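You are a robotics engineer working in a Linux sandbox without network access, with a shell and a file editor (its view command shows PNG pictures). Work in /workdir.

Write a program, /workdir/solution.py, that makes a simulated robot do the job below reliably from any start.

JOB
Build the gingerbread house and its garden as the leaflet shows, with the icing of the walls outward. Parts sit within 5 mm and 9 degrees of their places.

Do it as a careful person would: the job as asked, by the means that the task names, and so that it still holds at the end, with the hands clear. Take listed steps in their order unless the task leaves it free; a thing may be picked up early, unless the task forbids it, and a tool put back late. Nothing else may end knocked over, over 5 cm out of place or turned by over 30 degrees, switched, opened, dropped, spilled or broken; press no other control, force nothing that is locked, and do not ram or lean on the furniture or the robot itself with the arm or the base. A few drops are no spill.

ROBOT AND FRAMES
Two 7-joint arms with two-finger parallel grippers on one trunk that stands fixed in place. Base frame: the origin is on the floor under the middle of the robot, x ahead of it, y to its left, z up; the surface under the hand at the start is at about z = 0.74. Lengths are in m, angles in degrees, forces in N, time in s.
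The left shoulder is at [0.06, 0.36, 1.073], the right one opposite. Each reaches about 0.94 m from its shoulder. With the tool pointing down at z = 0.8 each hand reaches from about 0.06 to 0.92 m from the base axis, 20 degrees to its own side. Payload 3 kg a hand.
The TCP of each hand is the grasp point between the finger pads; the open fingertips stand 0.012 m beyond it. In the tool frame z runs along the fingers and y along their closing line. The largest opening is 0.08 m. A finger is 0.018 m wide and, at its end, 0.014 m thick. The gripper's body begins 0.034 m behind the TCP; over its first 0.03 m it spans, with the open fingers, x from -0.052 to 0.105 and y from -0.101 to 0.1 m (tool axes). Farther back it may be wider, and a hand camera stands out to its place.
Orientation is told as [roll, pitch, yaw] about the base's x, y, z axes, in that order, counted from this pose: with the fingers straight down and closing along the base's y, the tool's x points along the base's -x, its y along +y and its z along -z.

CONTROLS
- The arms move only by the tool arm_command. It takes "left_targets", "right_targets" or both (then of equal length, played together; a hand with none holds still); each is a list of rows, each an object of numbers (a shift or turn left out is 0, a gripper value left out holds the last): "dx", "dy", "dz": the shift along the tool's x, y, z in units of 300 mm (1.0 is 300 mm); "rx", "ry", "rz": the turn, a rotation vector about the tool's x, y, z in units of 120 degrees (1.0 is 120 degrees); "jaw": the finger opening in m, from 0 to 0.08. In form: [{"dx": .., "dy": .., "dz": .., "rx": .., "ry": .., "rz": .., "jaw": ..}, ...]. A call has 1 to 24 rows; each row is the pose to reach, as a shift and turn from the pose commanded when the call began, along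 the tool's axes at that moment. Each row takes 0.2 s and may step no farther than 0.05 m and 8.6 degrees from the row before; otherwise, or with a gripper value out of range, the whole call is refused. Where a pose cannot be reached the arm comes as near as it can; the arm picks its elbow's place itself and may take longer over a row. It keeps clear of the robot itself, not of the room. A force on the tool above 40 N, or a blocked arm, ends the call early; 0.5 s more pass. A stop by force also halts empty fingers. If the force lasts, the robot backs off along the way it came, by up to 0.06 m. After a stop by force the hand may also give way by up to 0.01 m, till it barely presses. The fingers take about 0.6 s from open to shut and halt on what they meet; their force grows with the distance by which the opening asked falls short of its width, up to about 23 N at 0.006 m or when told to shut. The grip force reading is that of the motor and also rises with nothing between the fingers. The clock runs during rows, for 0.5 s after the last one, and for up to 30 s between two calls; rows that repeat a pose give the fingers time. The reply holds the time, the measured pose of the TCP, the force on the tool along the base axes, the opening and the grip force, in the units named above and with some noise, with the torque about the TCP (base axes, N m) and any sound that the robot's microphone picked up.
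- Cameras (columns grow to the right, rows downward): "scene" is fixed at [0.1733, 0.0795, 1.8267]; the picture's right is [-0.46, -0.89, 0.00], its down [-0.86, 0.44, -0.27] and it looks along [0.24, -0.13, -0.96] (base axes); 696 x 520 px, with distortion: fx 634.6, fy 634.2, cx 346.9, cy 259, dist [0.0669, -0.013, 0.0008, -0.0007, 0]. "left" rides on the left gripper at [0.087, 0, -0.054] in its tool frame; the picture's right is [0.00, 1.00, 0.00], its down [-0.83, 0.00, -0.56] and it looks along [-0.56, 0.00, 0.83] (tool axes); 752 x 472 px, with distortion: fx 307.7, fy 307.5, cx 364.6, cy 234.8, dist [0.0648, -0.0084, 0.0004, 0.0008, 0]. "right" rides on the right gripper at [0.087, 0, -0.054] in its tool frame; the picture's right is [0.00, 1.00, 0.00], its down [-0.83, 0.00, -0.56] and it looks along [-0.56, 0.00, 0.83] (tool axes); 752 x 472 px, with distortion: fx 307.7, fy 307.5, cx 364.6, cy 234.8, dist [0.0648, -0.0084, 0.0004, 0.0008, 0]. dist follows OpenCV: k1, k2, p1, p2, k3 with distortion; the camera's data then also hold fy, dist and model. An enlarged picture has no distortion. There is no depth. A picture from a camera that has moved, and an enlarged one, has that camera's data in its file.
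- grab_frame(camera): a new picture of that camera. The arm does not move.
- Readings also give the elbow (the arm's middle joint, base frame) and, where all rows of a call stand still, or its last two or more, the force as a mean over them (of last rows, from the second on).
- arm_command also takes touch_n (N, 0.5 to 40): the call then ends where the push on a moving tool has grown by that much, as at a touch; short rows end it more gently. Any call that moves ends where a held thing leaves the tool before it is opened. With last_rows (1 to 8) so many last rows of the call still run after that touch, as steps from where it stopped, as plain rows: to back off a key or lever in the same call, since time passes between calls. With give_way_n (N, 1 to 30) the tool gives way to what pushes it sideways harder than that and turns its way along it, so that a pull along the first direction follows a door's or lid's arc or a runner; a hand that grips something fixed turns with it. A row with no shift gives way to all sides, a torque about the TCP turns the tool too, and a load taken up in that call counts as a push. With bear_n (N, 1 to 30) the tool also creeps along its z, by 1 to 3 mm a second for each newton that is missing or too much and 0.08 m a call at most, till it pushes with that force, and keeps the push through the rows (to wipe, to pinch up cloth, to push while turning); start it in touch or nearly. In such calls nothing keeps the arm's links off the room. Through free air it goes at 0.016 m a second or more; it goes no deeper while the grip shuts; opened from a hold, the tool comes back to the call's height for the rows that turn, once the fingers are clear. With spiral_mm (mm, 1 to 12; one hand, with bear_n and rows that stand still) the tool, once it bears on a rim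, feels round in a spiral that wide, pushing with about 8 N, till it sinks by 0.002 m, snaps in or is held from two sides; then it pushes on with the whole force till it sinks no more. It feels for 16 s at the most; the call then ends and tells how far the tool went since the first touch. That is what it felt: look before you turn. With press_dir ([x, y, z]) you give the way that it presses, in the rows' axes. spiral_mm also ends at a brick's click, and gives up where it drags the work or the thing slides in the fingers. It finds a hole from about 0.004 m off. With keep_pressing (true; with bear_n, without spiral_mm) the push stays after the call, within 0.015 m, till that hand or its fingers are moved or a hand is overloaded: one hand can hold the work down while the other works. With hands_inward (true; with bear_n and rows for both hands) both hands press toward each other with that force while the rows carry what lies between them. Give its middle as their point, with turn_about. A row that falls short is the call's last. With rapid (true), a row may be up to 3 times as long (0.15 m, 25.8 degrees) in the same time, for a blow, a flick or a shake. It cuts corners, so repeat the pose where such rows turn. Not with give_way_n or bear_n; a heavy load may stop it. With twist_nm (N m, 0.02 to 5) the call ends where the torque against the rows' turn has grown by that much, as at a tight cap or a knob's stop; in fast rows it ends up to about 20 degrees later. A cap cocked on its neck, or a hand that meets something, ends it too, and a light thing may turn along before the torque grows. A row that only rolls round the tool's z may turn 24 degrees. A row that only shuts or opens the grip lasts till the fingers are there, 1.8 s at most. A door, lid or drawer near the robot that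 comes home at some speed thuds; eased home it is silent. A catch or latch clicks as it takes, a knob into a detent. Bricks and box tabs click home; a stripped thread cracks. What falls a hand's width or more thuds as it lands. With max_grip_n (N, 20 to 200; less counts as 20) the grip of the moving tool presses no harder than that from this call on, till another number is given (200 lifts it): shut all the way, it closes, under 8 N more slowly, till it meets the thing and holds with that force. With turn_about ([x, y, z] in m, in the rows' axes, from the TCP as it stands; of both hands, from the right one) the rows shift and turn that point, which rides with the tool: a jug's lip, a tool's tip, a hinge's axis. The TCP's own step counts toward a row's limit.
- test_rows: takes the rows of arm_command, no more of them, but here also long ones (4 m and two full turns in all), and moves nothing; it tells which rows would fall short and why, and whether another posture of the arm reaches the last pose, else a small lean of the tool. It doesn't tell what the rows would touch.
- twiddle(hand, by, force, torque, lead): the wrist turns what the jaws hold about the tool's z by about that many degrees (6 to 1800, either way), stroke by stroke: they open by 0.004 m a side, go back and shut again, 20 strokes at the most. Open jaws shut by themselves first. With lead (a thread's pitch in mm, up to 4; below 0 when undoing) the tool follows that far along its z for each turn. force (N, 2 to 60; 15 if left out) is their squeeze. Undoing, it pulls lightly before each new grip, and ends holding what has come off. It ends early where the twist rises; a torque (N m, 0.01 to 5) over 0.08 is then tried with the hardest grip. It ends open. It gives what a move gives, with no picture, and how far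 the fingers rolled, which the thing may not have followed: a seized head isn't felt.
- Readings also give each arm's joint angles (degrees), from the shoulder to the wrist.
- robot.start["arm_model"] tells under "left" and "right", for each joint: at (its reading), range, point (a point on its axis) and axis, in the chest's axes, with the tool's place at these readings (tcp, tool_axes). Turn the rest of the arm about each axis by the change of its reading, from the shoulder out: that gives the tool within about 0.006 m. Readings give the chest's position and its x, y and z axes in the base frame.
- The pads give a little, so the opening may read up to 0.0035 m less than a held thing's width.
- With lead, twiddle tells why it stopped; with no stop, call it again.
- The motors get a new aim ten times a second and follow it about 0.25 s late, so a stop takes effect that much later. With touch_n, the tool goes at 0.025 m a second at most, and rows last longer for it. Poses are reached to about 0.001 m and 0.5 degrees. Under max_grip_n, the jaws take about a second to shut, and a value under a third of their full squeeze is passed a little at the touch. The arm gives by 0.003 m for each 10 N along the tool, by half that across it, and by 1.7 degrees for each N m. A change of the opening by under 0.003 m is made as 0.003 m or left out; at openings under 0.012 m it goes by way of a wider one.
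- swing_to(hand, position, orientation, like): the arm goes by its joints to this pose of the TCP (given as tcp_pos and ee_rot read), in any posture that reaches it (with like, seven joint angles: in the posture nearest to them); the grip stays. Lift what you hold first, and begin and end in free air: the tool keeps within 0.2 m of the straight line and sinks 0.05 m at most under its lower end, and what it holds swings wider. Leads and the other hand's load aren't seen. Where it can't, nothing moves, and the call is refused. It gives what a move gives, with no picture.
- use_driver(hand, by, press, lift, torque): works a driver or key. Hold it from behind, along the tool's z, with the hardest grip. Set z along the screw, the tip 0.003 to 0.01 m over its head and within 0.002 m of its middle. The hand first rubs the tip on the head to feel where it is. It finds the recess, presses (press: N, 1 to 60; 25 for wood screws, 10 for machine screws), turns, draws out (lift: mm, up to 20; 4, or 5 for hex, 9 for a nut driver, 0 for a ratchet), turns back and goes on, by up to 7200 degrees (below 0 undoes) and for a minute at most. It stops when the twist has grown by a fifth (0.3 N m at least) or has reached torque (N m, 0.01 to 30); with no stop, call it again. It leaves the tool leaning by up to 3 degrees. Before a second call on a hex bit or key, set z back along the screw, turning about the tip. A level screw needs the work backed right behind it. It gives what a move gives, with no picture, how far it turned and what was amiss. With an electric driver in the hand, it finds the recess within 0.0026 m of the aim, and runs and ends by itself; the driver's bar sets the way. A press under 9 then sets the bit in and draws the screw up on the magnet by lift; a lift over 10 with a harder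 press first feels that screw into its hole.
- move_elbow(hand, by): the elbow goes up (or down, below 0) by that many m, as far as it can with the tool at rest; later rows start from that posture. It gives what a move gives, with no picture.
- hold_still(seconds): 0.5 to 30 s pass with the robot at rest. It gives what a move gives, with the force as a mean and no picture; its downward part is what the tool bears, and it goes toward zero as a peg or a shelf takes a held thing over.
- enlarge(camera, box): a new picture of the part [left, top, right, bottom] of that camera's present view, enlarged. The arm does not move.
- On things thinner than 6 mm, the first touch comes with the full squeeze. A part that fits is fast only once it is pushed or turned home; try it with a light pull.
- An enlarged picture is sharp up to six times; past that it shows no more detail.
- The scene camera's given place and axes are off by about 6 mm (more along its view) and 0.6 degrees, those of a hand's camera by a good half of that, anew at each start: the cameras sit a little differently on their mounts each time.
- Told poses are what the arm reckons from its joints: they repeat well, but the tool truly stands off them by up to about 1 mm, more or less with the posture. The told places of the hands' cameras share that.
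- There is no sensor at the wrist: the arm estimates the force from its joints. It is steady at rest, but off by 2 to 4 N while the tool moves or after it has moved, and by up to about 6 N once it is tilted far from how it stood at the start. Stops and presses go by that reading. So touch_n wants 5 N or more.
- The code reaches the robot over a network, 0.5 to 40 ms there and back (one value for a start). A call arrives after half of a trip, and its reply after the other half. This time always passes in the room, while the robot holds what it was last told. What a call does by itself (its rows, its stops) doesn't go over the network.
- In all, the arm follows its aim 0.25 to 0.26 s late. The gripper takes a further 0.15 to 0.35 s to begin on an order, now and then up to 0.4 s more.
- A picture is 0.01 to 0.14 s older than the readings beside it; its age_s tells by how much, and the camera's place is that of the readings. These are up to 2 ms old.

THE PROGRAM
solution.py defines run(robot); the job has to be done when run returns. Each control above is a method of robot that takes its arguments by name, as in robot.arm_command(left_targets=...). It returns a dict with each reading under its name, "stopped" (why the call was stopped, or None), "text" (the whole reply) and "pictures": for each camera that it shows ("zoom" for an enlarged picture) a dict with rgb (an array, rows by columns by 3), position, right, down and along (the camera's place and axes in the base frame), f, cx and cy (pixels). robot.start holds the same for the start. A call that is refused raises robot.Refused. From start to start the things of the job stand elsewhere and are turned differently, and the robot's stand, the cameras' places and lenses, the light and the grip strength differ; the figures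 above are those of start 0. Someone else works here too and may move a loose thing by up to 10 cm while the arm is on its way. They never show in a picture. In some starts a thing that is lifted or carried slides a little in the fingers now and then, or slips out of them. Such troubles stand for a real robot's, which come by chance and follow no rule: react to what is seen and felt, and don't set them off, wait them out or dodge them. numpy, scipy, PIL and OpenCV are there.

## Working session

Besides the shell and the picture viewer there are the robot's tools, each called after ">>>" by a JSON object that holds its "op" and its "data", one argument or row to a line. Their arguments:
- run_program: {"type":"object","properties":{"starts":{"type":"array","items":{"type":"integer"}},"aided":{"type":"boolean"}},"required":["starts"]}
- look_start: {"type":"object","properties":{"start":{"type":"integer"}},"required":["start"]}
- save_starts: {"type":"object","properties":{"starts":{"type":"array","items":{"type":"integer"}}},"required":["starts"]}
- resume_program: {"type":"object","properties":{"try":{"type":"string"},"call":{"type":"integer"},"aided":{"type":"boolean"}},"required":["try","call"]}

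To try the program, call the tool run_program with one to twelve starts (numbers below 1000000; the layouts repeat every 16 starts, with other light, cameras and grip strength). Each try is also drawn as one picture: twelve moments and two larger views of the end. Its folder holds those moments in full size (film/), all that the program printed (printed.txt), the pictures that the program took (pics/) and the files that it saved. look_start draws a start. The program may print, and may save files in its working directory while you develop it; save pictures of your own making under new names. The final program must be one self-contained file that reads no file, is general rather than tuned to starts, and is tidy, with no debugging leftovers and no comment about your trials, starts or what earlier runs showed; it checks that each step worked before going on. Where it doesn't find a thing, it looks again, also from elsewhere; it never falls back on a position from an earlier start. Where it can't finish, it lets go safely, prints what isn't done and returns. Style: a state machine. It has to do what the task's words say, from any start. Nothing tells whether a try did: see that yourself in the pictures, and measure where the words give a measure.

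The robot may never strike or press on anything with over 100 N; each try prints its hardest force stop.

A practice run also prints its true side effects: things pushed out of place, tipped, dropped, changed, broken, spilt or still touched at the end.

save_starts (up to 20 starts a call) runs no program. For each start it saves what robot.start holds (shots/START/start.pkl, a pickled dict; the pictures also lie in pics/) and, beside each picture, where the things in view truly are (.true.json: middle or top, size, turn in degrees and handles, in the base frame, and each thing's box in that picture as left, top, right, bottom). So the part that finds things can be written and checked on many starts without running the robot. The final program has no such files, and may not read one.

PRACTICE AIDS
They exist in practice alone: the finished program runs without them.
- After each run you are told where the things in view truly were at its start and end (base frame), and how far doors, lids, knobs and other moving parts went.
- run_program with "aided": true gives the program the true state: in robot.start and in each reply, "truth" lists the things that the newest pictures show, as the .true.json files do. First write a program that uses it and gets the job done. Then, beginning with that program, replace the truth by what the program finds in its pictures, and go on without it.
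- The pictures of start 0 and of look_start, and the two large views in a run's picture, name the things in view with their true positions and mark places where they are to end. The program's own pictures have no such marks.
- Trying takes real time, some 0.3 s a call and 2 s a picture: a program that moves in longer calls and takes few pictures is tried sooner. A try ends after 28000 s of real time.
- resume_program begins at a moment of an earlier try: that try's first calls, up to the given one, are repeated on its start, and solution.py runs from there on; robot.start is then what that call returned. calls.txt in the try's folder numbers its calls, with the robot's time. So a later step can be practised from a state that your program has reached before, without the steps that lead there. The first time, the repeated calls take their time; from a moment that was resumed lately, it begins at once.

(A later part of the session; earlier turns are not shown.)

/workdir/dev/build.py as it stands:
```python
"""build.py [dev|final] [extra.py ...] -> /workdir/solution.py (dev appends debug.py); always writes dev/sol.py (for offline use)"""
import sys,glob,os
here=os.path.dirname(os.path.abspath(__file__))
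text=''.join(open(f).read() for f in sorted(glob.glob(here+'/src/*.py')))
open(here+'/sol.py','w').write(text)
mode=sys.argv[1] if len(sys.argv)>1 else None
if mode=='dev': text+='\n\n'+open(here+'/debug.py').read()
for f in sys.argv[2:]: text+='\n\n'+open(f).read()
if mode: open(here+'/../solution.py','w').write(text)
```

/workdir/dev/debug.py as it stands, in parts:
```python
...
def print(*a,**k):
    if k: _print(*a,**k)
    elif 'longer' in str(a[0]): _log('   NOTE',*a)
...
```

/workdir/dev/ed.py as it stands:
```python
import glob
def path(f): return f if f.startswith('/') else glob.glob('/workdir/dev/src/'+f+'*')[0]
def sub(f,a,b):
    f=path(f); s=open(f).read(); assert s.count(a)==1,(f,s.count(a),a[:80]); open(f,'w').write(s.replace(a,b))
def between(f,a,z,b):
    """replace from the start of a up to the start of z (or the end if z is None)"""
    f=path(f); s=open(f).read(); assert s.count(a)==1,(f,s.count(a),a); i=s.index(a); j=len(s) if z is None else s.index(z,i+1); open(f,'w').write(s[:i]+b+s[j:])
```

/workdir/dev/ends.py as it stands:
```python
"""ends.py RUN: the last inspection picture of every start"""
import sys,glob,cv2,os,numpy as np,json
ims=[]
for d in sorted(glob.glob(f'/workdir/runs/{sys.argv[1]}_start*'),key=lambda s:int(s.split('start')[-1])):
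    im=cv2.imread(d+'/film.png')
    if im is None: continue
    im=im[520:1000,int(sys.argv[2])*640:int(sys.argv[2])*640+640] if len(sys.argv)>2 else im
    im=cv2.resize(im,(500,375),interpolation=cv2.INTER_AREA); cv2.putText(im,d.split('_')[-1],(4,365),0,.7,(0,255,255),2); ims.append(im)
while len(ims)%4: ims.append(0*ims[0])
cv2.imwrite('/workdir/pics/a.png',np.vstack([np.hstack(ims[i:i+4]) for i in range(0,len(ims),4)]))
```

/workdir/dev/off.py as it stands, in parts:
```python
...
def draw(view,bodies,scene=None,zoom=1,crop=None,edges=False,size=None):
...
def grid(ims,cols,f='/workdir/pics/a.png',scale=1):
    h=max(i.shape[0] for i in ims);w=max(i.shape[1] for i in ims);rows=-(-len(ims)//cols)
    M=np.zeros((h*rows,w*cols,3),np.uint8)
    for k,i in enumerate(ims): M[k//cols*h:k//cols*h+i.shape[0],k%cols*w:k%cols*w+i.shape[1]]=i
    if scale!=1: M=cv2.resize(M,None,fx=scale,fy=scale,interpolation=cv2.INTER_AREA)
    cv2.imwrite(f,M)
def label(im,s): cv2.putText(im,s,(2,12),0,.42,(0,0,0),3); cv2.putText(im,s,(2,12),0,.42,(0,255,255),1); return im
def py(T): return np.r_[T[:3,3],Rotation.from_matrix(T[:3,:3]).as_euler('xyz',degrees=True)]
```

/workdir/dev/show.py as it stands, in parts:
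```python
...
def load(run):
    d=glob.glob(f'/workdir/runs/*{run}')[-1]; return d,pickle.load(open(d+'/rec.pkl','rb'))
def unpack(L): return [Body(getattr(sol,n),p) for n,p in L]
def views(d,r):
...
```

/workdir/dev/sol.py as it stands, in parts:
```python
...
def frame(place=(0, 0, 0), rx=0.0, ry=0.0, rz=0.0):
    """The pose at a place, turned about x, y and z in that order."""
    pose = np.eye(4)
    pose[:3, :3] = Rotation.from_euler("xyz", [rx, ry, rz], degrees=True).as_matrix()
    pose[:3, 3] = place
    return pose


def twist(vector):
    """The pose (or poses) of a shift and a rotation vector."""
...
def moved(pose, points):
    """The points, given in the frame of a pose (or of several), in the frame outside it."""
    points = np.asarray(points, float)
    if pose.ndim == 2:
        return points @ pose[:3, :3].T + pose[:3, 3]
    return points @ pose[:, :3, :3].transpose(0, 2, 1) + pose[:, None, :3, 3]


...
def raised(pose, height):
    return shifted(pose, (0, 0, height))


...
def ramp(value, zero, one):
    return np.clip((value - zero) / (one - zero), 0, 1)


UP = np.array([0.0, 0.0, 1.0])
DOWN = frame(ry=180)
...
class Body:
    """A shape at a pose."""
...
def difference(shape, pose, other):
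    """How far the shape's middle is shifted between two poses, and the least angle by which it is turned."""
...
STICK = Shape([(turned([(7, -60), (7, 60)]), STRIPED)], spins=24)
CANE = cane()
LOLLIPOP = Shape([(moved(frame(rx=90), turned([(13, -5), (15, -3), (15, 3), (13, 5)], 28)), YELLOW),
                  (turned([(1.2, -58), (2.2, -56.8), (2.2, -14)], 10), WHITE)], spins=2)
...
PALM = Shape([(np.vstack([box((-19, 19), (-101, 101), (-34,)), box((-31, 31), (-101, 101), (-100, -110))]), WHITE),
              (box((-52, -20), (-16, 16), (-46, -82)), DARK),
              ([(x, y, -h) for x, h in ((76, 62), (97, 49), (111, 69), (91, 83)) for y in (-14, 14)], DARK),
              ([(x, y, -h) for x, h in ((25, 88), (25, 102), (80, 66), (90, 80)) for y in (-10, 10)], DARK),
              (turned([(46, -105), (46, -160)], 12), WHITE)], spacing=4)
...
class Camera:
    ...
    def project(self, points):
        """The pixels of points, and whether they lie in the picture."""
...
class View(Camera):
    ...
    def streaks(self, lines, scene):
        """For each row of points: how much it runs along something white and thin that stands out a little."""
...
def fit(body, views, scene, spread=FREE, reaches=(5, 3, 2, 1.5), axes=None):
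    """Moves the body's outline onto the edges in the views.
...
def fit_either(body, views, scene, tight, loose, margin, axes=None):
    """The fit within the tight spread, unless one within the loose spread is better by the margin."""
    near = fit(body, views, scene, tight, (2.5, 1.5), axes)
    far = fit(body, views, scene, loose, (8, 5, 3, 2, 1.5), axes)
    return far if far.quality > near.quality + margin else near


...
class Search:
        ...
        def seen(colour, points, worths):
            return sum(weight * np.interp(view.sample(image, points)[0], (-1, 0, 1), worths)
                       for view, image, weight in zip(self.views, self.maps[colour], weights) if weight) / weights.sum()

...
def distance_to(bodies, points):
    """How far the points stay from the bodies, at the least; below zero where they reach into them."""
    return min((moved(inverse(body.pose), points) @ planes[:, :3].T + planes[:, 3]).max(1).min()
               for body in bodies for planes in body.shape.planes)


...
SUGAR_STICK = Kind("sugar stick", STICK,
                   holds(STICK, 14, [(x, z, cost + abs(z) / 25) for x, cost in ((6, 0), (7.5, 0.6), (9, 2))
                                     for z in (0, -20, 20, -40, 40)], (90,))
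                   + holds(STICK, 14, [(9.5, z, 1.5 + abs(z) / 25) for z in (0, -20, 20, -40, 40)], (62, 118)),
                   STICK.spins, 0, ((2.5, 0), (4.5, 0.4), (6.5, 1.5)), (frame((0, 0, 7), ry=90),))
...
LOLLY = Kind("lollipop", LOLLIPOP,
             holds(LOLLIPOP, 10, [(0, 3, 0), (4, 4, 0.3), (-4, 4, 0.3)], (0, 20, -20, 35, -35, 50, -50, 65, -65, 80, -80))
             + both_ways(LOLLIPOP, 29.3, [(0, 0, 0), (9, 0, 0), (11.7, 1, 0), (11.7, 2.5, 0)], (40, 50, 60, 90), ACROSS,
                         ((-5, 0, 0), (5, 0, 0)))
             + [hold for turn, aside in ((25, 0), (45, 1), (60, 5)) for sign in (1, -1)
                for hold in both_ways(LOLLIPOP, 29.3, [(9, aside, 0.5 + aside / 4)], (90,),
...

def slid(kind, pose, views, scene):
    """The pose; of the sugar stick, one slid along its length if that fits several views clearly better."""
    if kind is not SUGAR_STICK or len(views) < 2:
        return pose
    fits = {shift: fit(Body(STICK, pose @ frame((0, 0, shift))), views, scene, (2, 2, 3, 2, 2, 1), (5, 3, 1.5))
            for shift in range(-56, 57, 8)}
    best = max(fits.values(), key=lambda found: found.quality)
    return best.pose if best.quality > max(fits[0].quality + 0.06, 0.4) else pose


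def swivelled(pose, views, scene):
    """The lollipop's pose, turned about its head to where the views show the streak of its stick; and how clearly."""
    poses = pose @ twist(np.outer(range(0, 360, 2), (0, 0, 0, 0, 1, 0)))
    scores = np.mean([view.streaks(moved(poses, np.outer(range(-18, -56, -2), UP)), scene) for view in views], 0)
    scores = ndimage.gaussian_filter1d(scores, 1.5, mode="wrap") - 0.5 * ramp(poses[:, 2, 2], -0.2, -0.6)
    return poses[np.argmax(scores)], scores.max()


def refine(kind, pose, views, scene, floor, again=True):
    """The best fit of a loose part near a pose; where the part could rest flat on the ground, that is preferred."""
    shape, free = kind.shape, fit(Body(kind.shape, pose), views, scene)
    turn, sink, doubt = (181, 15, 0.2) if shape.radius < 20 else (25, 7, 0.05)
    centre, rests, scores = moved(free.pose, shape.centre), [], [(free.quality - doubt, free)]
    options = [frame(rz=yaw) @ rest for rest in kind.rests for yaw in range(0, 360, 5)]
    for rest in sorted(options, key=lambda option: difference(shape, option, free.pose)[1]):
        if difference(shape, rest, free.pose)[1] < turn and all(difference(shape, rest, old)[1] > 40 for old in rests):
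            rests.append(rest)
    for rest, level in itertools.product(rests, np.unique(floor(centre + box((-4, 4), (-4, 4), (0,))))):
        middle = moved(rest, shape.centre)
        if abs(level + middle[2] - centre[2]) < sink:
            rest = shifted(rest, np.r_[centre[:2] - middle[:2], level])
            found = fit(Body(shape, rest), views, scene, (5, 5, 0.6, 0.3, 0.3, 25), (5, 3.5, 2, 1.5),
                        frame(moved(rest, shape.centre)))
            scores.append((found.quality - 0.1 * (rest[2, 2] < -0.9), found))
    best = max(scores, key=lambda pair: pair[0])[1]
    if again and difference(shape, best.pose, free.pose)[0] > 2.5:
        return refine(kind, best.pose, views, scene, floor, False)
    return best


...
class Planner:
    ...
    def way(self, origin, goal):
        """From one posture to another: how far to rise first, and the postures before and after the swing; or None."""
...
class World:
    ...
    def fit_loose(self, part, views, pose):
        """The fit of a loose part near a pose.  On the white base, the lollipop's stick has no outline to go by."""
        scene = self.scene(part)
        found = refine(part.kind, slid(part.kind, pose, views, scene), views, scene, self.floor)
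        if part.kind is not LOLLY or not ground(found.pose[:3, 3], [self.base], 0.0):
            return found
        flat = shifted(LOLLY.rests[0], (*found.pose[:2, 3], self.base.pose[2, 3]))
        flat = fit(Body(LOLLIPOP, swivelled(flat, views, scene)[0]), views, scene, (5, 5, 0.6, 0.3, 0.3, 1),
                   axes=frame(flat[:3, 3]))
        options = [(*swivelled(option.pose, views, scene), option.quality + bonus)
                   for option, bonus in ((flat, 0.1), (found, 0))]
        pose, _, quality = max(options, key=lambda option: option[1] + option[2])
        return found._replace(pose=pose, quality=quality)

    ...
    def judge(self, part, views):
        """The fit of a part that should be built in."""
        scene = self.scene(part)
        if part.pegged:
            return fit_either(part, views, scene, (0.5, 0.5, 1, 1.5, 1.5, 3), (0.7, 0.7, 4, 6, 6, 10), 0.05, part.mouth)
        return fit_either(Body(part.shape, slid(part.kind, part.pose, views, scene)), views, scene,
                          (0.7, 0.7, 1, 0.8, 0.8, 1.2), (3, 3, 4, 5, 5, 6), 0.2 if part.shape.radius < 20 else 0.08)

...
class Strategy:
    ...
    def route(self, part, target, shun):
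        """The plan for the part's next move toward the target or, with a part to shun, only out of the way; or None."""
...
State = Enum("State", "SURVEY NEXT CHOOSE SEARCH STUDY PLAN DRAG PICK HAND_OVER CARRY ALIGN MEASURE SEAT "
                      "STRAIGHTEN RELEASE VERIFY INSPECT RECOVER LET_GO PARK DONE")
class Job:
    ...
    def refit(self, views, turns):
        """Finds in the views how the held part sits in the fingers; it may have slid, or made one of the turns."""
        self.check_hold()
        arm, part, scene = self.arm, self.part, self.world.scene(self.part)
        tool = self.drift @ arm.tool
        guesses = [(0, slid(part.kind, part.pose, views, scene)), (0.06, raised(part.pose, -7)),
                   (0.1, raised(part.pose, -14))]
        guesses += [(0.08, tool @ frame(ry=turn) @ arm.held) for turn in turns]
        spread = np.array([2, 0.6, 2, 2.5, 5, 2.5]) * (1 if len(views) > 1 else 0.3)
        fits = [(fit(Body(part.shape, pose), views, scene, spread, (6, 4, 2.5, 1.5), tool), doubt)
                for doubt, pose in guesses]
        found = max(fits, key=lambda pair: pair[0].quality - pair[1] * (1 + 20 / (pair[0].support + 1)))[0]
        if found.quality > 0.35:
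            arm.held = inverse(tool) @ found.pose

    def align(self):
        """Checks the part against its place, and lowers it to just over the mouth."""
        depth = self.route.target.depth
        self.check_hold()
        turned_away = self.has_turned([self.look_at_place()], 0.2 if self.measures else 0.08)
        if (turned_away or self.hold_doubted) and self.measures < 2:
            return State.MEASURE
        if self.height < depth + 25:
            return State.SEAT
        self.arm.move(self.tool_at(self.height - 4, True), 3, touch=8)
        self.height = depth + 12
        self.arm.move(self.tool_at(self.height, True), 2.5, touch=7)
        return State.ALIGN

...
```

```bash
cd /workdir/dev; sed -n '/^19 CHOOSE/,$p' ../runs/070_start154/log.txt | grep -v rival | cut -c1-170; cat > t100.py <<'EOF'
from show import *
d,R=load('070_start154')
pose=R['rec'][656]['pose']; seen=set(); ims=[]
for k,r in enumerate(R['rec']):
    if r['step'] not in (18,19): continue
    for v in r['views']:
        if v['n'] in seen or v['n']<980: continue
        seen.add(v['n'])
        H=unpack(v['hands'])
        print(v['n'],[py(h.pose@DOWN).round() for h in H if h.shape is PALM], round(distance_to(H,moved(pose,CANE.skin))))
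        V=[x for x in views(d,r) if x.n==v['n']][0]
        if V.project(pose[:3,3]+(0,0,40))[1]: ims.append(label(draw(V,[Body(CANE,pose)],[],crop=Body(CANE,pose),size=250),f"v{V.n}"))
grid(ims,6)
EOF
python t100.py
```

```text
19 CHOOSE call 987 clock 1664
19 PLAN call 987 clock 1664
   fence left cost 5.6 w 8 hold [  0.   0.  32.   0.  15. 180.] gap 7 tool [384.7 377.6 788.9   0.9  14.6  89.6]
19 PICK call 987 clock 1664
   #752 approach FENCE v[991] q=0.98/0.98 s139 d=[-1.   0.3  0.2  0.2  0.1  0.6]
   opening 6.2 squeeze 23 width 8
19 CARRY call 995 clock 1679
   cost 2.2 gap 4 drop 5 height 26 tool [424.8 128.  791.6  -0.   15.   90. ]
19 ALIGN call 999 clock 1688
   #753 follow BASE v[1001] q=0.88/0.88 s74 d=[ 1.5 -0.5  1.3 -0.   0.  -0. ]
   #754 anchor BASE v[1001] q=0.88/0.88 s78 d=[ 1.4 -0.5  1.3  0.  -0.  -0. ]
   #755 has_turned FENCE v[1001] q=0.98/0.98 s97 d=[-0.4 -0.2 -0.1 -0.2  0.1  0.3]
19 SEAT call 1001 clock 1689
   STOP 1003 arm_command row 9 (left hand): the force on the tool changed by as much as was asked; the commanded pose now lies on the row's line, as far along as the tool
   STOP 1004 arm_command row 3 (left hand): the force on the tool changed by as much as was asked; the commanded pose now lies on the row's line, as far along as the tool
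   SETBACK the part was held up 4 mm over its place
19 RECOVER call 1004 clock 1694
19 CARRY call 1005 clock 1696
   cost 2.1 gap 4 drop 5 height 46 tool [424.8 128.  791.6  -0.   15.   90. ]
19 ALIGN call 1006 clock 1697
   #760 follow BASE v[1008] q=0.90/0.90 s82 d=[-1.1  0.5 -1.2 -0.  -0.   0.2]
   #761 anchor BASE v[1008] q=0.91/0.91 s81 d=[-0.9  0.4 -1.1 -0.  -0.   0.1]
   #762 has_turned FENCE v[1008] q=0.91/0.91 s85 d=[-0.3 -0.6 -0.1 -0.8  0.2 -0.1]
19 MEASURE call 1008 clock 1698
   #767 follow BASE v[1011] q=0.84/0.84 s78 d=[-1.   0.6 -1.1 -0.  -0.   0.2]
   #768 anchor BASE v[1011] q=0.79/0.79 s68 d=[-0.3  0.2 -0.4 -0.  -0.   0.1]
   #769 anchor BASE v[1015] q=0.32/0.90 s38 d=[ 0.1  0.4 -0.5  0.   0.   0.1]
   #770 anchor BASE v[1018] q=0.54/0.89 s51 d=[-0.1  0.3 -0.8 -0.   0.  -0. ]
   #771 refit FENCE v[1018, 1015, 1011] q=0.92/0.94 s225 d=[-0.6 -0.6 -0.3 -0.4 -0.8  0.4]
   #772 refit FENCE v[1018, 1015, 1011] q=0.92/0.94 s225 d=[-1.  -0.6  6.4 -0.4 -0.8  0.4]
   #773 refit FENCE v[1018, 1015, 1011] q=0.61/0.85 s137 d=[-1.4 -0.9  8.2 -0.7  0.7  0.1]
   #774 refit FENCE v[1018, 1015, 1011] q=0.44/0.75 s81 d=[ 1.2 -0.   3.  -0.2 -0.5 -2.2]
   #775 refit FENCE v[1018, 1015, 1011] q=0.62/0.91 s132 d=[  8.2  -0.7   0.9  -1.  -12.3  -0.3]
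   #776 refit FENCE v[1018, 1015, 1011] q=0.92/0.94 s224 d=[-10.   -0.7   1.3  -0.5  16.1   0.6]
   #777 refit FENCE v[1018, 1015, 1011] q=0.31/0.54 s63 d=[-3.6 -0.7  0.8 -0.4  1.5  1.9]
   held [-0.6 -0.6 -0.3 -0.4 -0.8  0.4]
19 ALIGN call 1018 clock 1711
   #778 follow BASE v[1020] q=0.82/0.82 s75 d=[-1.1  0.6 -1.2  0.  -0.   0.3]
   #779 anchor BASE v[1020] q=0.78/0.78 s64 d=[ 0.2  0.   0.   0.  -0.   0. ]
   #780 has_turned FENCE v[1020] q=0.98/0.98 s96 d=[-0.1  0.2 -0.  -0.   0.  -0.1]
19 ALIGN call 1022 clock 1716
   #785 follow BASE v[1024] q=0.81/0.81 s59 d=[ 0.5 -0.2  0.8 -0.  -0.   0.2]
   #786 anchor BASE v[1024] q=0.86/0.86 s75 d=[ 1.3 -0.5  1.3  0.  -0.  -0. ]
   #787 has_turned FENCE v[1024] q=0.98/0.98 s100 d=[ 0.2  0.6  0.2  0.3 -0.1 -0.1]
19 SEAT call 1024 clock 1717
   STOP 1026 arm_command row 9 (left hand): the force on the tool changed by as much as was asked; the commanded pose now lies on the row's line, as far along as the tool
   STOP 1027 arm_command row 4 (left hand): the force on the tool changed by as much as was asked; the commanded pose now lies on the row's line, as far along as the tool
   #792 follow BASE v[1029] q=0.84/0.84 s76 d=[ 1.7 -0.3  0.5 -0.  -0.   0.1]
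   #793 anchor BASE v[1029] q=0.84/0.84 s76 d=[ 1.6 -0.3  0.6 -0.  -0.   0. ]
   #794 anchor BASE v[1031] q=0.66/0.86 s47 d=[ 0.9  0.3 -0.9  0.   0.  -0. ]
   #795 has_turned FENCE v[1031, 1029] q=0.93/0.91 s133 d=[ 0.3 -0.2  0.2 -0.6  0.  -0.3]
19 RELEASE call 1031 clock 1725
19 VERIFY call 1034 clock 1729
   #799 follow BASE v[1036] q=0.92/0.92 s95 d=[-0.8  0.6 -1.2  0.  -0.  -0.4]
   #800 anchor BASE v[1036] q=0.90/0.90 s83 d=[-0.8  0.5 -1.   0.  -0.  -0.1]
   #801 anchor BASE v[1038] q=0.72/0.83 s49 d=[ 0.1  0.7 -0.5 -0.  -0.  -0. ]
   #802 judge FENCE v[1038, 1036] q=0.80/0.72 s189 d=[-0.4 -1.2 -0.2 -2.1 -0.3  0.5]
   #803 judge FENCE v[1038, 1036] q=0.82/0.73 s184 d=[-1.7 -1.2 -1.6 -1.2  0.3 -0.1]
   #804 anchor BASE v[1045] q=0.87/0.87 s35 d=[ 0.7  0.2  0.   0.  -0.  -0. ]
   #805 anchor BASE v[1049] q=0.80/0.80 s46 d=[-0.4 -0.9  0.4  0.  -0.   0.1]
   #806 judge FENCE v[1049, 1045, 1036] q=0.72/0.72 s252 d=[-0.1 -0.9  0.1 -1.2  0.1 -0.2]
   #807 judge FENCE v[1049, 1045, 1036] q=0.72/0.75 s242 d=[-0.2  0.  -0.1  1.8  0.3 -0.1]
   placed [0.7 1.3] short 3.2
-1 INSPECT call 1049 clock 1752
-1 PARK call 1049 clock 1752
END calls 1050 cpu 227
983 [array([ 506., -114.,  866.,    0.,  -24.,  150.]), array([ 350.,  539., 1119.,    0.,   -0.,   20.])] 56
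987 [array([419., -72., 900.,   0.,  14.,  30.]), array([ 350.,  539., 1119.,    0.,   -0.,   20.])] 55
991 [array([386., 377., 842.,   1.,  15.,  90.]), array([419., -73., 900.,   0.,  14.,  30.])] 55
1001 [array([426., 129., 818.,   0.,  15.,  90.]), array([ 350., -539., 1120.,    0.,    0.,  -20.])] 97
1008 [array([425., 128., 837.,   0.,  15.,  90.]), array([ 350., -539., 1120.,    0.,    0.,  -20.])] 103
1011 [array([425., 128., 837.,  -0.,  15.,  90.]), array([ 350., -539., 1120.,    0.,    0.,  -20.])] 103
1015 [array([642.,   3., 951.,   0., -34., 150.]), array([425., 128., 837.,  -0.,  15.,  90.])] 103
1018 [array([ 575.,   43., 1036.,    0.,  -11.,  150.]), array([425., 128., 837.,  -0.,  15.,  90.])] 103
1020 [array([425., 128., 837.,  -0.,  15.,  90.]), array([ 575.,   43., 1036.,    0.,  -11.,  150.])] 103
1024 [array([425., 127., 818.,  -0.,  14.,  90.]), array([ 575.,   43., 1036.,    0.,  -11.,  150.])] 94
1029 [array([425., 126., 801.,  -0.,  14.,  90.]), array([ 575.,   43., 1036.,    0.,  -11.,  150.])] 88
1031 [array([ 575.,   43., 1036.,    0.,  -11.,  150.]), array([425., 126., 801.,  -1.,  14.,  90.])] 88
1036 [array([424., 126., 854.,  -1.,  14.,  90.]), array([ 575.,   43., 1036.,    0.,  -11.,  150.])] 107
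1038 [array([ 575.,   43., 1036.,    0.,  -11.,  150.]), array([424., 126., 854.,  -0.,  14.,  90.])] 107
1045 [array([ 475.,  209.,  869.,    0.,  -24., -120.]), array([ 350., -539., 1120.,    0.,   -0.,  -20.])] 149
1049 [array([421., 134., 905.,   0.,  14., -30.]), array([ 350., -539., 1120.,    0.,   -0.,  -20.])] 104
```

```bash
cd /workdir/dev; cat > e7.py <<'EOF'
from ed import *
between('40','def slid(kind','def refine(kind','''def swivelled(pose, views, scene):
    """The lollipop's pose, turned about its head to where the views show the streak of its stick; and how clearly."""
    poses = pose @ twist(np.outer(range(0, 360, 2), (0, 0, 0, 0, 1, 0)))
    scores = np.mean([view.streaks(moved(poses, np.outer(range(-18, -56, -2), UP)), scene) for view in views], 0)
    scores = ndimage.gaussian_filter1d(scores, 1.5, mode="wrap") - 0.5 * ramp(poses[:, 2, 2], -0.2, -0.6)
    return poses[np.argmax(scores)], scores.max()


def reconsidered(kind, pose, views, scene):
    """The pose, or one too far off for a fit to find, if that suits several views clearly better.

    The sugar stick may lie elsewhere along its length, and the lollipop's stick may point another way.
    """
    if kind is SUGAR_STICK and len(views) > 1:
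        fits = {shift: fit(Body(STICK, pose @ frame((0, 0, shift))), views, scene, (2, 2, 3, 2, 2, 1), (5, 3, 1.5))
                for shift in range(-56, 57, 8)}
        best = max(fits.values(), key=lambda found: found.quality)
        return best.pose if best.quality > max(fits[0].quality + 0.06, 0.4) else pose
    if kind is LOLLY and len(views) > 1:
        own, other = (fit(Body(LOLLIPOP, guess), views, scene, (3, 3, 3, 8, 8, 8), axes=guess)
                      for guess in (pose, swivelled(pose, views, scene)[0]))
        return other.pose if other.support > 1.2 * own.support + 5 and other.quality > own.quality - 0.1 else pose
    return pose


''')
sub('65','refine(part.kind, slid(part.kind, pose, views, scene), views','refine(part.kind, reconsidered(part.kind, pose, views, scene), views')
sub('65','fit_either(Body(part.shape, slid(part.kind, part.pose, views, scene)), views, scene,','fit_either(Body(part.shape, reconsidered(part.kind, part.pose, views, scene)), views, scene,')
sub('70','''[(0, slid(part.kind, part.pose, views, scene)), (0.06, raised(part.pose, -7)),''','''[(0, reconsidered(part.kind, part.pose, views, scene)), (0.06, raised(part.pose, -7)),''')
sub('70','''        if self.height < depth + 25:
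            return State.SEAT
''','''        if self.height < depth + 25 or (self.failures > 1 and not self.route.target.slab):
            return State.SEAT
''')
EOF
python e7.py; python build.py; cat > t101.py <<'EOF'
from show import *
n=0; ims=[]
for d in sorted(glob.glob('/workdir/runs/0[4-7]*'))[::-1]:
    if not os.path.exists(d+'/rec.pkl') or not os.path.exists(d+'/log.txt'): continue
    if int(os.path.basename(d)[:3])<45: continue
    try: d,R=load(os.path.basename(d))
    except Exception as e: continue
    last=None
    for k,r in enumerate(R['rec']):
        if r['name']!='LOLLIPOP' or r['who'] not in('refine','refit') or len(r['views'])<2: continue
        key=tuple(v['n'] for v in r['views'])
        if key==last: continue
        last=key
        try: vs=views(d,r); sc=unpack(r['scene'])
        except Exception as e: continue
        n+=1
        p=reconsidered(LOLLY,r['start'],vs,sc)
        if p is not r['start']:
            t=difference(LOLLIPOP,p,r['pose'])[1]
            f=refine(LOLLY,p,vs,sc,lambda P:np.full(P.shape[:-1],0.))
            print(os.path.basename(d),k,r['who'],'turn %.0f q %.2f -> %.2f'%(t,r['q'],f.quality),flush=True)
            if t>12:
                for v in vs[:2]: ims.append(label(draw(v,[Body(LOLLIPOP,f.pose)],sc,crop=Body(LOLLIPOP,f.pose),size=250),f"{os.path.basename(d)} #{k}"))
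print(n); grid(ims[:30],6)
EOF
timeout 560 python t101.py
```

```text
070_start154 83 refine turn 137 q 0.92 -> 0.95
070_start154 97 refine turn 110 q 0.76 -> 0.80
070_start154 137 refit turn 100 q 0.41 -> 0.57
070_start154 154 refit turn 129 q 0.53 -> 0.72
070_start154 170 refit turn 129 q 0.51 -> 0.85
070_start154 185 refit turn 130 q 0.55 -> 0.82
070_start154 202 refit turn 132 q 0.52 -> 0.83
070_start154 220 refit turn 139 q 0.51 -> 0.86
070_start154 239 refit turn 141 q 0.47 -> 0.77
070_start154 257 refit turn 138 q 0.51 -> 0.76
070_start154 275 refit turn 138 q 0.49 -> 0.74
070_start154 508 refine turn 112 q 0.07 -> 0.47
070_start142 83 refine turn 161 q 0.97 -> 0.99
070_start142 277 refine turn 141 q 0.89 -> 0.92
070_start142 332 refine turn 97 q 0.43 -> 0.97
067_start142 83 refine turn 54 q 0.96 -> 0.99
067_start142 99 refine turn 73 q 0.89 -> 0.90
067_start142 101 refine turn 93 q 0.90 -> 0.82
067_start142 103 refine turn 96 q 0.88 -> 0.85
067_start142 105 refine turn 93 q 0.94 -> 0.84
047_start126 83 refine turn 108 q 1.00 -> 0.98
047_start126 100 refine turn 98 q 0.91 -> 0.93
047_start126 102 refine turn 88 q 0.94 -> 0.83
045_start113 305 refine turn 87 q 0.00 -> 0.05
169
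```

View /workdir/pics/a.png

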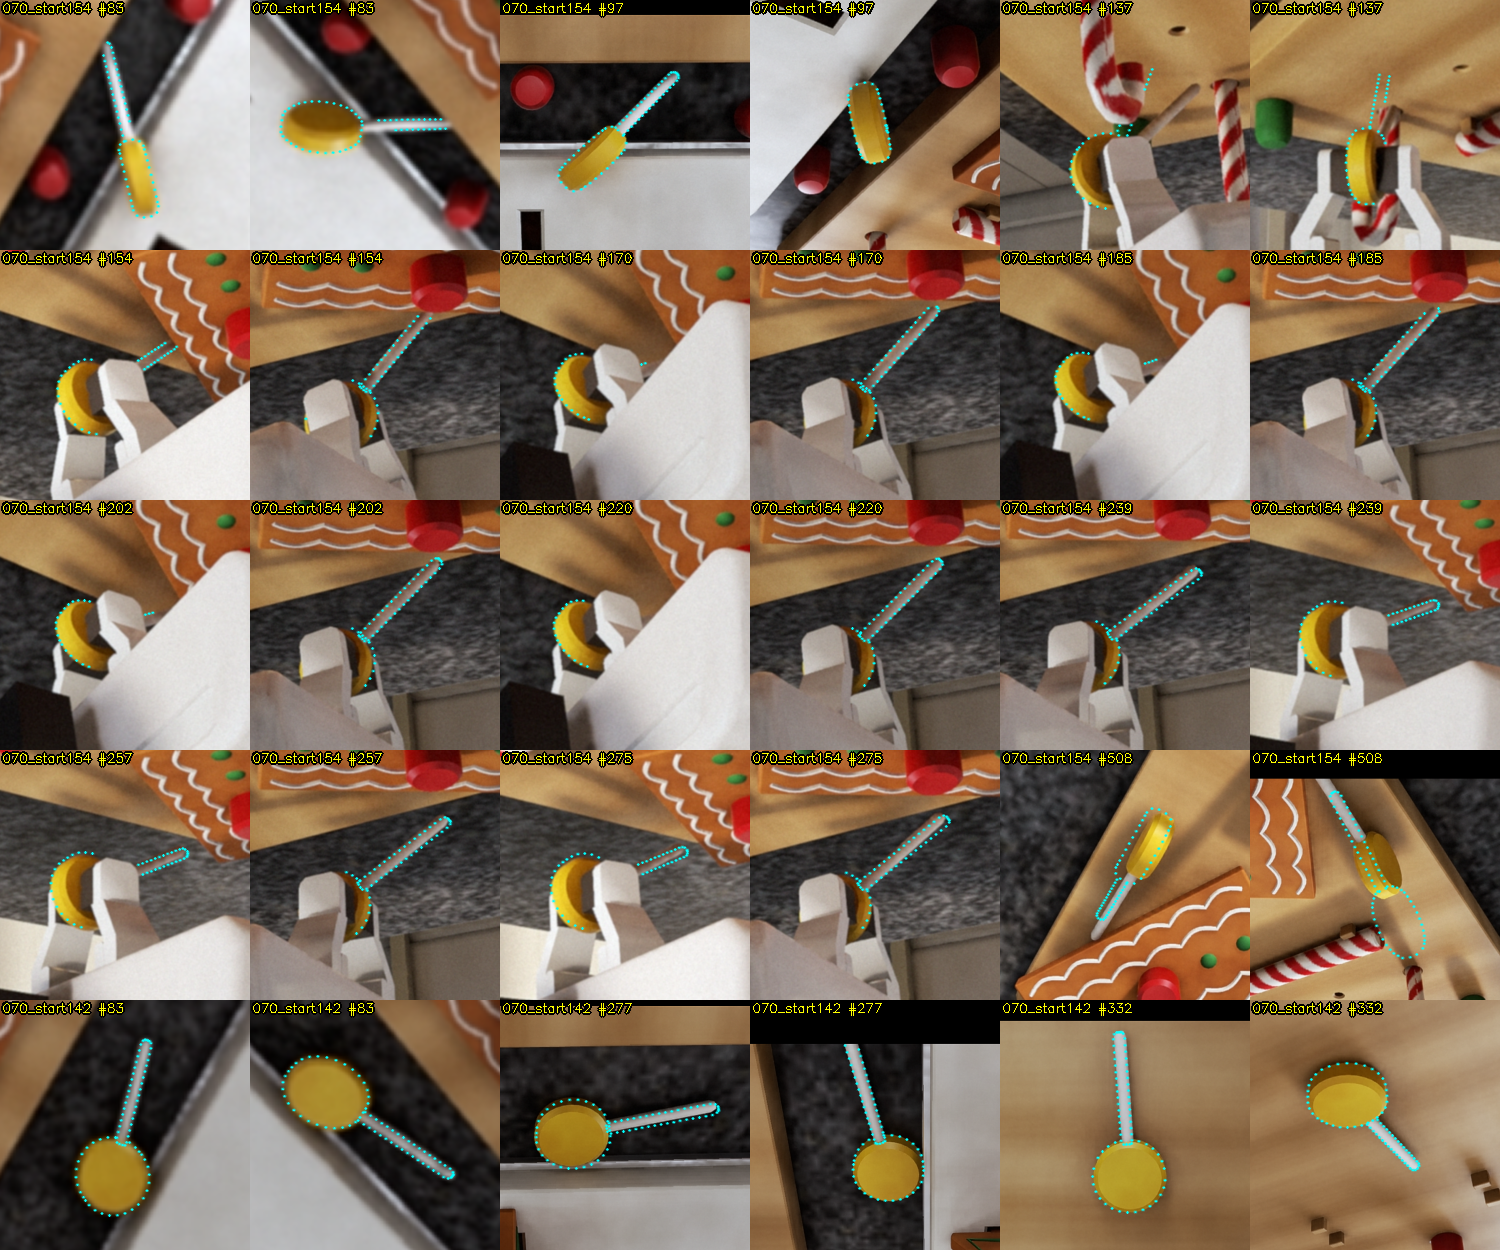

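```bash
cd /workdir; for s in 142 155 151; do echo == $s; sed -n '/^-1 INSPECT/,$p' runs/070_start$s/log.txt | grep -E "LOLL|UPPER|^[-0-9]|NOTE|SETBACK|placed" | grep -v rival | cut -c1-130 | head -60; done; python dev/ends.py 070 0
```

```text
== 142
-1 INSPECT call 857 clock 1385
   #638 judge LOLLIPOP v[864, 867, 870, 873] q=0.96/0.90 s109 d=[-1.  -2.5  0.   3.  -1.1  0. ]
   #639 judge LOLLIPOP v[864, 867, 870, 873] q=0.96/0.91 s109 d=[-1.1 -2.6  0.   3.1 -1.4  0.1]
   #642 judge LOLLIPOP v[880, 877] q=0.94/0.89 s58 d=[-0.8 -2.  -0.   3.  -0.9  0.4]
   #643 judge LOLLIPOP v[880, 877] q=0.95/0.89 s58 d=[-0.9 -1.9 -0.1  3.2 -1.2  0.4]
   #644 judge UPPER_TREE v[864, 867, 870, 873] q=0.84/0.15 s163 d=[-0.4 -0.2  0.4 -0.2 -0.2 -0.3]
   #645 judge UPPER_TREE v[864, 867, 870, 873] q=0.85/0.26 s166 d=[-0.6 -0.2  0.4 -0.2 -0.2 -0.3]
   #646 judge UPPER_TREE v[864, 867, 870, 873] q=0.86/0.90 s176 d=[-1.1 -0.5 -0.2 -0.5  0.   1.2]
   #647 judge UPPER_TREE v[864, 867, 870, 873] q=0.86/0.85 s175 d=[-1.  -0.4 -0.2 -0.3 -0.1  2.2]
   NOTE lollipop: no longer in its place
11 CHOOSE call 880 clock 1420
11 STUDY call 880 clock 1420
   #669 fit_part LOLLIPOP v[883, 887] q=0.97/0.95 s65 d=[-1.2  1.1 -0.4  0.3 -1.1  0.1]
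11 PLAN call 887 clock 1431
11 PICK call 887 clock 1431
   #670 approach LOLLIPOP v[891] q=0.75/0.75 s21 d=[ 0.1  0.8 -0.3 -0.1 -0.  -0.1]
11 STRAIGHTEN call 894 clock 1442
11 RELEASE call 897 clock 1446
11 VERIFY call 901 clock 1451
   #675 judge LOLLIPOP v[903] q=0.82/0.82 s23 d=[-1.6 -0.1 -0.  -0.  -1.7 -0.8]
   #676 judge LOLLIPOP v[903] q=0.82/0.82 s23 d=[-2.6 -0.1 -0.5 -0.  -3.3 -1. ]
   placed [1.  1.9] short 0
-1 INSPECT call 903 clock 1452
   #698 judge LOLLIPOP v[907, 911, 914, 917] q=0.81/0.58 s94 d=[-3.6  0.3 -0.  -0.4 -3.9 -0.7]
   #699 judge LOLLIPOP v[907, 911, 914, 917] q=0.83/0.57 s95 d=[-4.   0.3  0.  -0.4 -5.1 -0.8]
   #702 judge LOLLIPOP v[924, 921] q=0.89/0.82 s57 d=[-3.8  0.2  0.3 -0.6 -4.3  0.4]
   #703 judge LOLLIPOP v[924, 921] q=0.92/0.84 s59 d=[-4.1  0.3  0.1 -0.7 -5.3  0.4]
   #704 judge UPPER_TREE v[907, 911, 914, 917] q=0.86/0.00 s158 d=[-0.1 -0.2  0.2 -0.1 -0.3 -0.7]
   #705 judge UPPER_TREE v[907, 911, 914, 917] q=0.85/0.00 s159 d=[-0.2 -0.2  0.3 -0.1 -0.3 -0.7]
   #706 judge UPPER_TREE v[907, 911, 914, 917] q=0.83/0.94 s159 d=[-0.5 -0.1 -0.4 -0.3 -0.   1.1]
   #707 judge UPPER_TREE v[907, 911, 914, 917] q=0.82/0.92 s158 d=[-0.4  0.  -0.4 -0.1 -0.2  1.8]
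   NOTE lollipop: no longer in its place
11 CHOOSE call 924 clock 1485
11 STUDY call 924 clock 1485
   #729 fit_part LOLLIPOP v[927, 931] q=0.93/0.86 s58 d=[-0.4  0.5 -0.3  0.2 -0.5  0.1]
11 PLAN call 931 clock 1495
11 PICK call 931 clock 1495
   #730 approach LOLLIPOP v[935] q=0.94/0.94 s26 d=[-0.4  0.3 -0.1 -0.  -0.  -0.3]
11 STRAIGHTEN call 938 clock 1507
11 RELEASE call 941 clock 1510
11 VERIFY call 945 clock 1515
   #735 judge LOLLIPOP v[947] q=1.00/1.00 s28 d=[-0.5 -0.3 -1.   0.4 -0.5 -0.5]
   #736 judge LOLLIPOP v[947] q=1.00/1.00 s28 d=[ 0.2 -0.3 -1.8  0.4  0.3 -0.5]
   placed [1.  0.8] short 0
-1 INSPECT call 947 clock 1516
   #758 judge LOLLIPOP v[950, 954, 958, 961] q=0.89/0.94 s114 d=[-0.9 -0.2  1.7  0.2 -1.  -0.2]
   #759 judge LOLLIPOP v[950, 954, 958, 961] q=0.89/0.94 s114 d=[-0.9 -0.1  1.9  0.  -1.2 -0.3]
   #760 judge UPPER_TREE v[950, 954, 958, 961] q=0.87/0.97 s211 d=[ 0.1  0.4  0.4  0.1 -0.2 -0.5]
   #761 judge UPPER_TREE v[950, 954, 958, 961] q=0.89/1.00 s216 d=[ 0.1  0.4  0.5  0.  -0.3 -0.5]
   #762 judge UPPER_TREE v[950, 954, 958, 961] q=0.79/0.88 s130 d=[ 0.7  0.7  0.1  0.4 -0.6  1. ]
   #763 judge UPPER_TREE v[950, 954, 958, 961] q=0.77/0.89 s129 d=[ 1.1  1.   0.1  0.5 -0.9  1.1]
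-1 PARK call 961 clock 1536
== 155
-1 INSPECT call 841 clock 1395
   #621 judge LOLLIPOP v[846, 849, 853, 856] q=1.00/1.00 s133 d=[ 0.8  2.4  0.2 -2.7  0.9 -0.6]
   #622 judge LOLLIPOP v[846, 849, 853, 856] q=1.00/1.00 s133 d=[ 0.9  2.5  0.4 -3.   1.1 -0.5]
   #625 judge LOLLIPOP v[862, 859] q=0.95/0.99 s55 d=[ 1.   2.6  0.1 -3.9  1.1 -1.5]
   #626 judge LOLLIPOP v[862, 859] q=0.92/0.97 s54 d=[ 0.9  2.6  0.3 -4.4  1.1 -1.2]
   #627 judge UPPER_TREE v[846, 849, 853, 856] q=0.88/0.87 s232 d=[ 1.3 -0.1  0.6 -0.1  0.7  0.5]
   #628 judge UPPER_TREE v[846, 849, 853, 856] q=0.87/0.85 s228 d=[ 1.4 -0.2  0.7 -0.2  0.9  0.4]
   #629 judge UPPER_TREE v[846, 849, 853, 856] q=0.89/0.95 s165 d=[-1.   0.1  0.1 -0.  -0.4  0.6]
   #630 judge UPPER_TREE v[846, 849, 853, 856] q=0.89/0.94 s165 d=[-1.1  0.2  0.2 -0.  -0.4  0.6]
   NOTE lollipop: no longer in its place
11 CHOOSE call 862 clock 1428
11 STUDY call 862 clock 1428
   #652 fit_part LOLLIPOP v[865, 869] q=0.90/0.80 s53 d=[0.4 0.  0.1 0.4 0.1 1. ]
11 PLAN call 869 clock 1441
11 PICK call 869 clock 1441
   #653 approach LOLLIPOP v[873] q=0.95/0.95 s29 d=[ 0.2 -0.  -0.2  0.1  0.1 -0.5]
11 STRAIGHTEN call 876 clock 1452
11 RELEASE call 879 clock 1456
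11 VERIFY call 883 clock 1461
   #658 judge LOLLIPOP v[885] q=0.79/0.79 s22 d=[-2.2 -1.7  1.1  1.9 -2.4  1.9]
   #659 judge LOLLIPOP v[885] q=0.93/0.93 s26 d=[-7.  -1.9 -0.1  2.2 -9.   1.7]
   #662 judge LOLLIPOP v[892, 889, 885] q=0.48/0.79 s42 d=[-3.2 -1.7  0.8  2.5 -3.5  1.3]
   #663 judge LOLLIPOP v[892, 889, 885] q=0.97/0.96 s89 d=[-7.1 -1.9 -0.2  2.4 -9.4  1.4]
   SETBACK the part does not sit in its place
11 RECOVER call 892 clock 1472
11 CHOOSE call 892 clock 1472
11 STUDY call 892 clock 1472
   #664 fit_part LOLLIPOP v[895, 899] q=0.92/0.83 s57 d=[ 0.6 -0.2 -0.1 -0.1  0.5 -0.1]
11 PLAN call 899 clock 1481
11 PICK call 899 clock 1481
   #665 approach LOLLIPOP v[903] q=0.93/0.93 s26 d=[-0.3  0.1 -0.1 -0.  -0.  -0.1]
11 STRAIGHTEN call 906 clock 1492
11 RELEASE call 909 clock 1495
11 VERIFY call 913 clock 1501
   #670 judge LOLLIPOP v[915] q=0.57/0.57 s17 d=[ 0.7  2.1 -0.6 -2.2  0.8  1.9]
   #671 judge LOLLIPOP v[915] q=0.93/0.93 s28 d=[ 5.4  2.1 -0.7 -2.2  6.9  0.8]
   #674 judge LOLLIPOP v[922, 918, 915] q=0.44/0.68 s41 d=[ 3.5  2.1 -0.3 -1.9  3.8  1.3]
   #675 judge LOLLIPOP v[922, 918, 915] q=0.95/0.92 s91 d=[ 5.9  2.1 -0.4 -2.   7.2  0.7]
   SETBACK the part does not sit in its place
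11 RECOVER call 922 clock 1511
11 CHOOSE call 922 clock 1511
11 STUDY call 922 clock 1511
   #676 fit_part LOLLIPOP v[925, 929] q=0.94/0.87 s58 d=[ 0.3 -0.3  0.2  0.   0.3 -0. ]
11 PLAN call 929 clock 1520
11 PICK call 929 clock 1520
   #677 approach LOLLIPOP v[933] q=0.90/0.90 s25 d=[-0.2 -0.  -0.2 -0.  -0.  -0.1]
11 STRAIGHTEN call 936 clock 1531
11 RELEASE call 939 clock 1534
11 VERIFY call 943 clock 1540
   #682 judge LOLLIPOP v[945] q=0.99/0.99 s28 d=[-1.2  0.  -0.1 -0.  -1.3 -0.1]
   #683 judge LOLLIPOP v[945] q=1.00/1.00 s28 d=[-1.8  0.  -0.9 -0.1 -2.3 -0.1]
   placed [0.7 1.3] short 0
-1 INSPECT call 945 clock 1541
   #705 judge LOLLIPOP v[948, 952, 955, 958] q=1.00/1.00 s136 d=[ 0.2  0.1  0.8 -0.1  0.2 -0.5]
   #706 judge LOLLIPOP v[948, 952, 955, 958] q=1.00/1.00 s136 d=[ 0.2  0.1  0.9 -0.1  0.3 -0.6]
   #707 judge UPPER_TREE v[948, 952, 955, 958] q=0.92/0.91 s197 d=[ 0.9 -0.1  0.2 -0.   0.8  0.3]
   #708 judge UPPER_TREE v[948, 952, 955, 958] q=0.91/0.91 s198 d=[ 1.4 -0.1  0.5 -0.1  0.8  0.4]
   #709 judge UPPER_TREE v[948, 952, 955, 958] q=0.88/0.88 s144 d=[-0.7  0.   0.4 -0.  -0.3 -0.1]
   #710 judge UPPER_TREE v[948, 952, 955, 958] q=0.87/0.85 s139 d=[-1.2  0.4  1.  -0.1 -0.4 -0.1]
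-1 PARK call 958 clock 1560
== 151
-1 INSPECT call 1296 clock 2145
   #828 judge LOLLIPOP v[1302, 1306, 1312, 1315] q=0.91/0.98 s100 d=[ 0.   3.5  0.3 -4.   0.1  2. ]
   #829 judge LOLLIPOP v[1302, 1306, 1312, 1315] q=0.91/0.97 s102 d=[ 0.1  3.8  0.5 -4.8  0.1  1.7]
   #832 judge LOLLIPOP v[1321, 1318] q=0.87/1.00 s48 d=[-0.6  3.  -0.1 -4.1 -0.6  2.5]
   #833 judge LOLLIPOP v[1321, 1318] q=0.88/1.00 s48 d=[-0.5  3.  -0.1 -4.3 -0.6  2.6]
   #834 judge UPPER_TREE v[1302, 1306, 1312, 1315] q=0.84/0.87 s183 d=[-0.   0.7 -0.9  0.2  0.3  0. ]
   #835 judge UPPER_TREE v[1302, 1306, 1312, 1315] q=0.85/0.91 s181 d=[ 0.2  0.4 -1.3 -0.   0.3 -0.7]
   #836 judge UPPER_TREE v[1302, 1306, 1312, 1315] q=0.53/0.71 s124 d=[ 0.2  1.5 -0.   1.4 -0.1 -5. ]
   #837 judge UPPER_TREE v[1302, 1306, 1312, 1315] q=0.81/0.82 s209 d=[  0.7  -1.1   0.4  -0.9  -0.4 -13.5]
   #840 judge UPPER_TREE v[1330, 1326] q=0.43/0.44 s56 d=[ 0.3 -0.2  0.5  0.1  0.  -4. ]
   #841 judge UPPER_TREE v[1330, 1326] q=0.77/0.76 s101 d=[  0.3  -0.4   0.1  -0.   -0.  -13.9]
   NOTE lollipop: no longer in its place
   NOTE upper tree half: no longer in its place
9 CHOOSE call 1330 clock 2201
9 STUDY call 1330 clock 2201
   #865 fit_part UPPER_TREE v[1333, 1336] q=0.81/0.75 s125 d=[-0.1 -0.  -0.2 -0.6 -0.   1.4]
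9 PLAN call 1336 clock 2211
9 PICK call 1336 clock 2211
   #866 approach UPPER_TREE v[1340] q=0.80/0.80 s54 d=[-0.3  1.2  0.   0.5 -0.1 -0.4]
9 CARRY call 1344 clock 2226
9 ALIGN call 1347 clock 2230
   #869 has_turned UPPER_TREE v[1349] q=0.94/0.94 s68 d=[ 2.4 -0.2 -0.3 -0.3 -1.1 -0.2]
9 ALIGN call 1351 clock 2235
   #876 has_turned UPPER_TREE v[1353] q=0.64/0.64 s51 d=[ 2.4 -0.2 -0.1 -0.2 -1.2 -0. ]
9 SEAT call 1353 clock 2236
   #880 has_turned UPPER_TREE v[1357] q=0.71/0.71 s45 d=[ 2.5 -0.1 -0.1 -0.2 -1.3  0. ]
9 RELEASE call 1357 clock 2242
9 VERIFY call 1360 clock 2247
   #885 judge UPPER_TREE v[1362] q=0.82/0.82 s50 d=[-0.3 -0.1  0.4  0.2  0.   0.1]
   #886 judge UPPER_TREE v[1362] q=0.86/0.86 s53 d=[-0.3 -0.2  1.3  0.1  0.6  0.3]
   placed [0.6 0.2] short -0.0
11 CHOOSE call 1362 clock 2248
11 STUDY call 1362 clock 2248
   #887 fit_part LOLLIPOP v[1367, 1371] q=0.96/0.92 s62 d=[ 1.   0.2  0.  -0.4  0.5  0.3]
11 PLAN call 1371 clock 2262
11 PICK call 1371 clock 2262
   #888 approach LOLLIPOP v[1375] q=0.71/0.71 s20 d=[ 0.6  0.1 -0.  -0.   0.  -0. ]
11 STRAIGHTEN call 1378 clock 2274
11 RELEASE call 1381 clock 2277
11 VERIFY call 1385 clock 2282
   #893 judge LOLLIPOP v[1387] q=0.81/0.81 s23 d=[-0.5  0.5 -0.4 -0.7 -0.6  0.2]
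   #894 judge LOLLIPOP v[1387] q=0.88/0.88 s25 d=[-1.3  0.5 -0.8 -0.6 -1.7 -0. ]
   placed [1.1 1.8] short 0
-1 INSPECT call 1387 clock 2283
   #916 judge LOLLIPOP v[1390, 1393, 1397, 1400] q=0.86/0.57 s102 d=[-1.  -0.5  0.6  0.4 -1.1 -1.3]
   #917 judge LOLLIPOP v[1390, 1393, 1397, 1400] q=0.85/0.56 s101 d=[-1.1 -0.5  0.8  0.5 -1.4 -1.6]
   #918 judge UPPER_TREE v[1390, 1393, 1397, 1400] q=0.83/0.78 s177 d=[-1.  -0.7 -1.  -1.   0.2 -1.6]
   #919 judge UPPER_TREE v[1390, 1393, 1397, 1400] q=0.85/0.93 s180 d=[-1.5 -0.6 -2.  -1.   0.1 -2. ]
   #920 judge UPPER_TREE v[1390, 1393, 1397, 1400] q=0.84/0.94 s187 d=[-0.2 -0.4 -1.1 -0.6 -0.   1. ]
   #921 judge UPPER_TREE v[1390, 1393, 1397, 1400] q=0.85/0.91 s187 d=[-0.1 -0.4 -1.2 -0.5 -0.1  1.5]
-1 PARK call 1400 clock 2302
```

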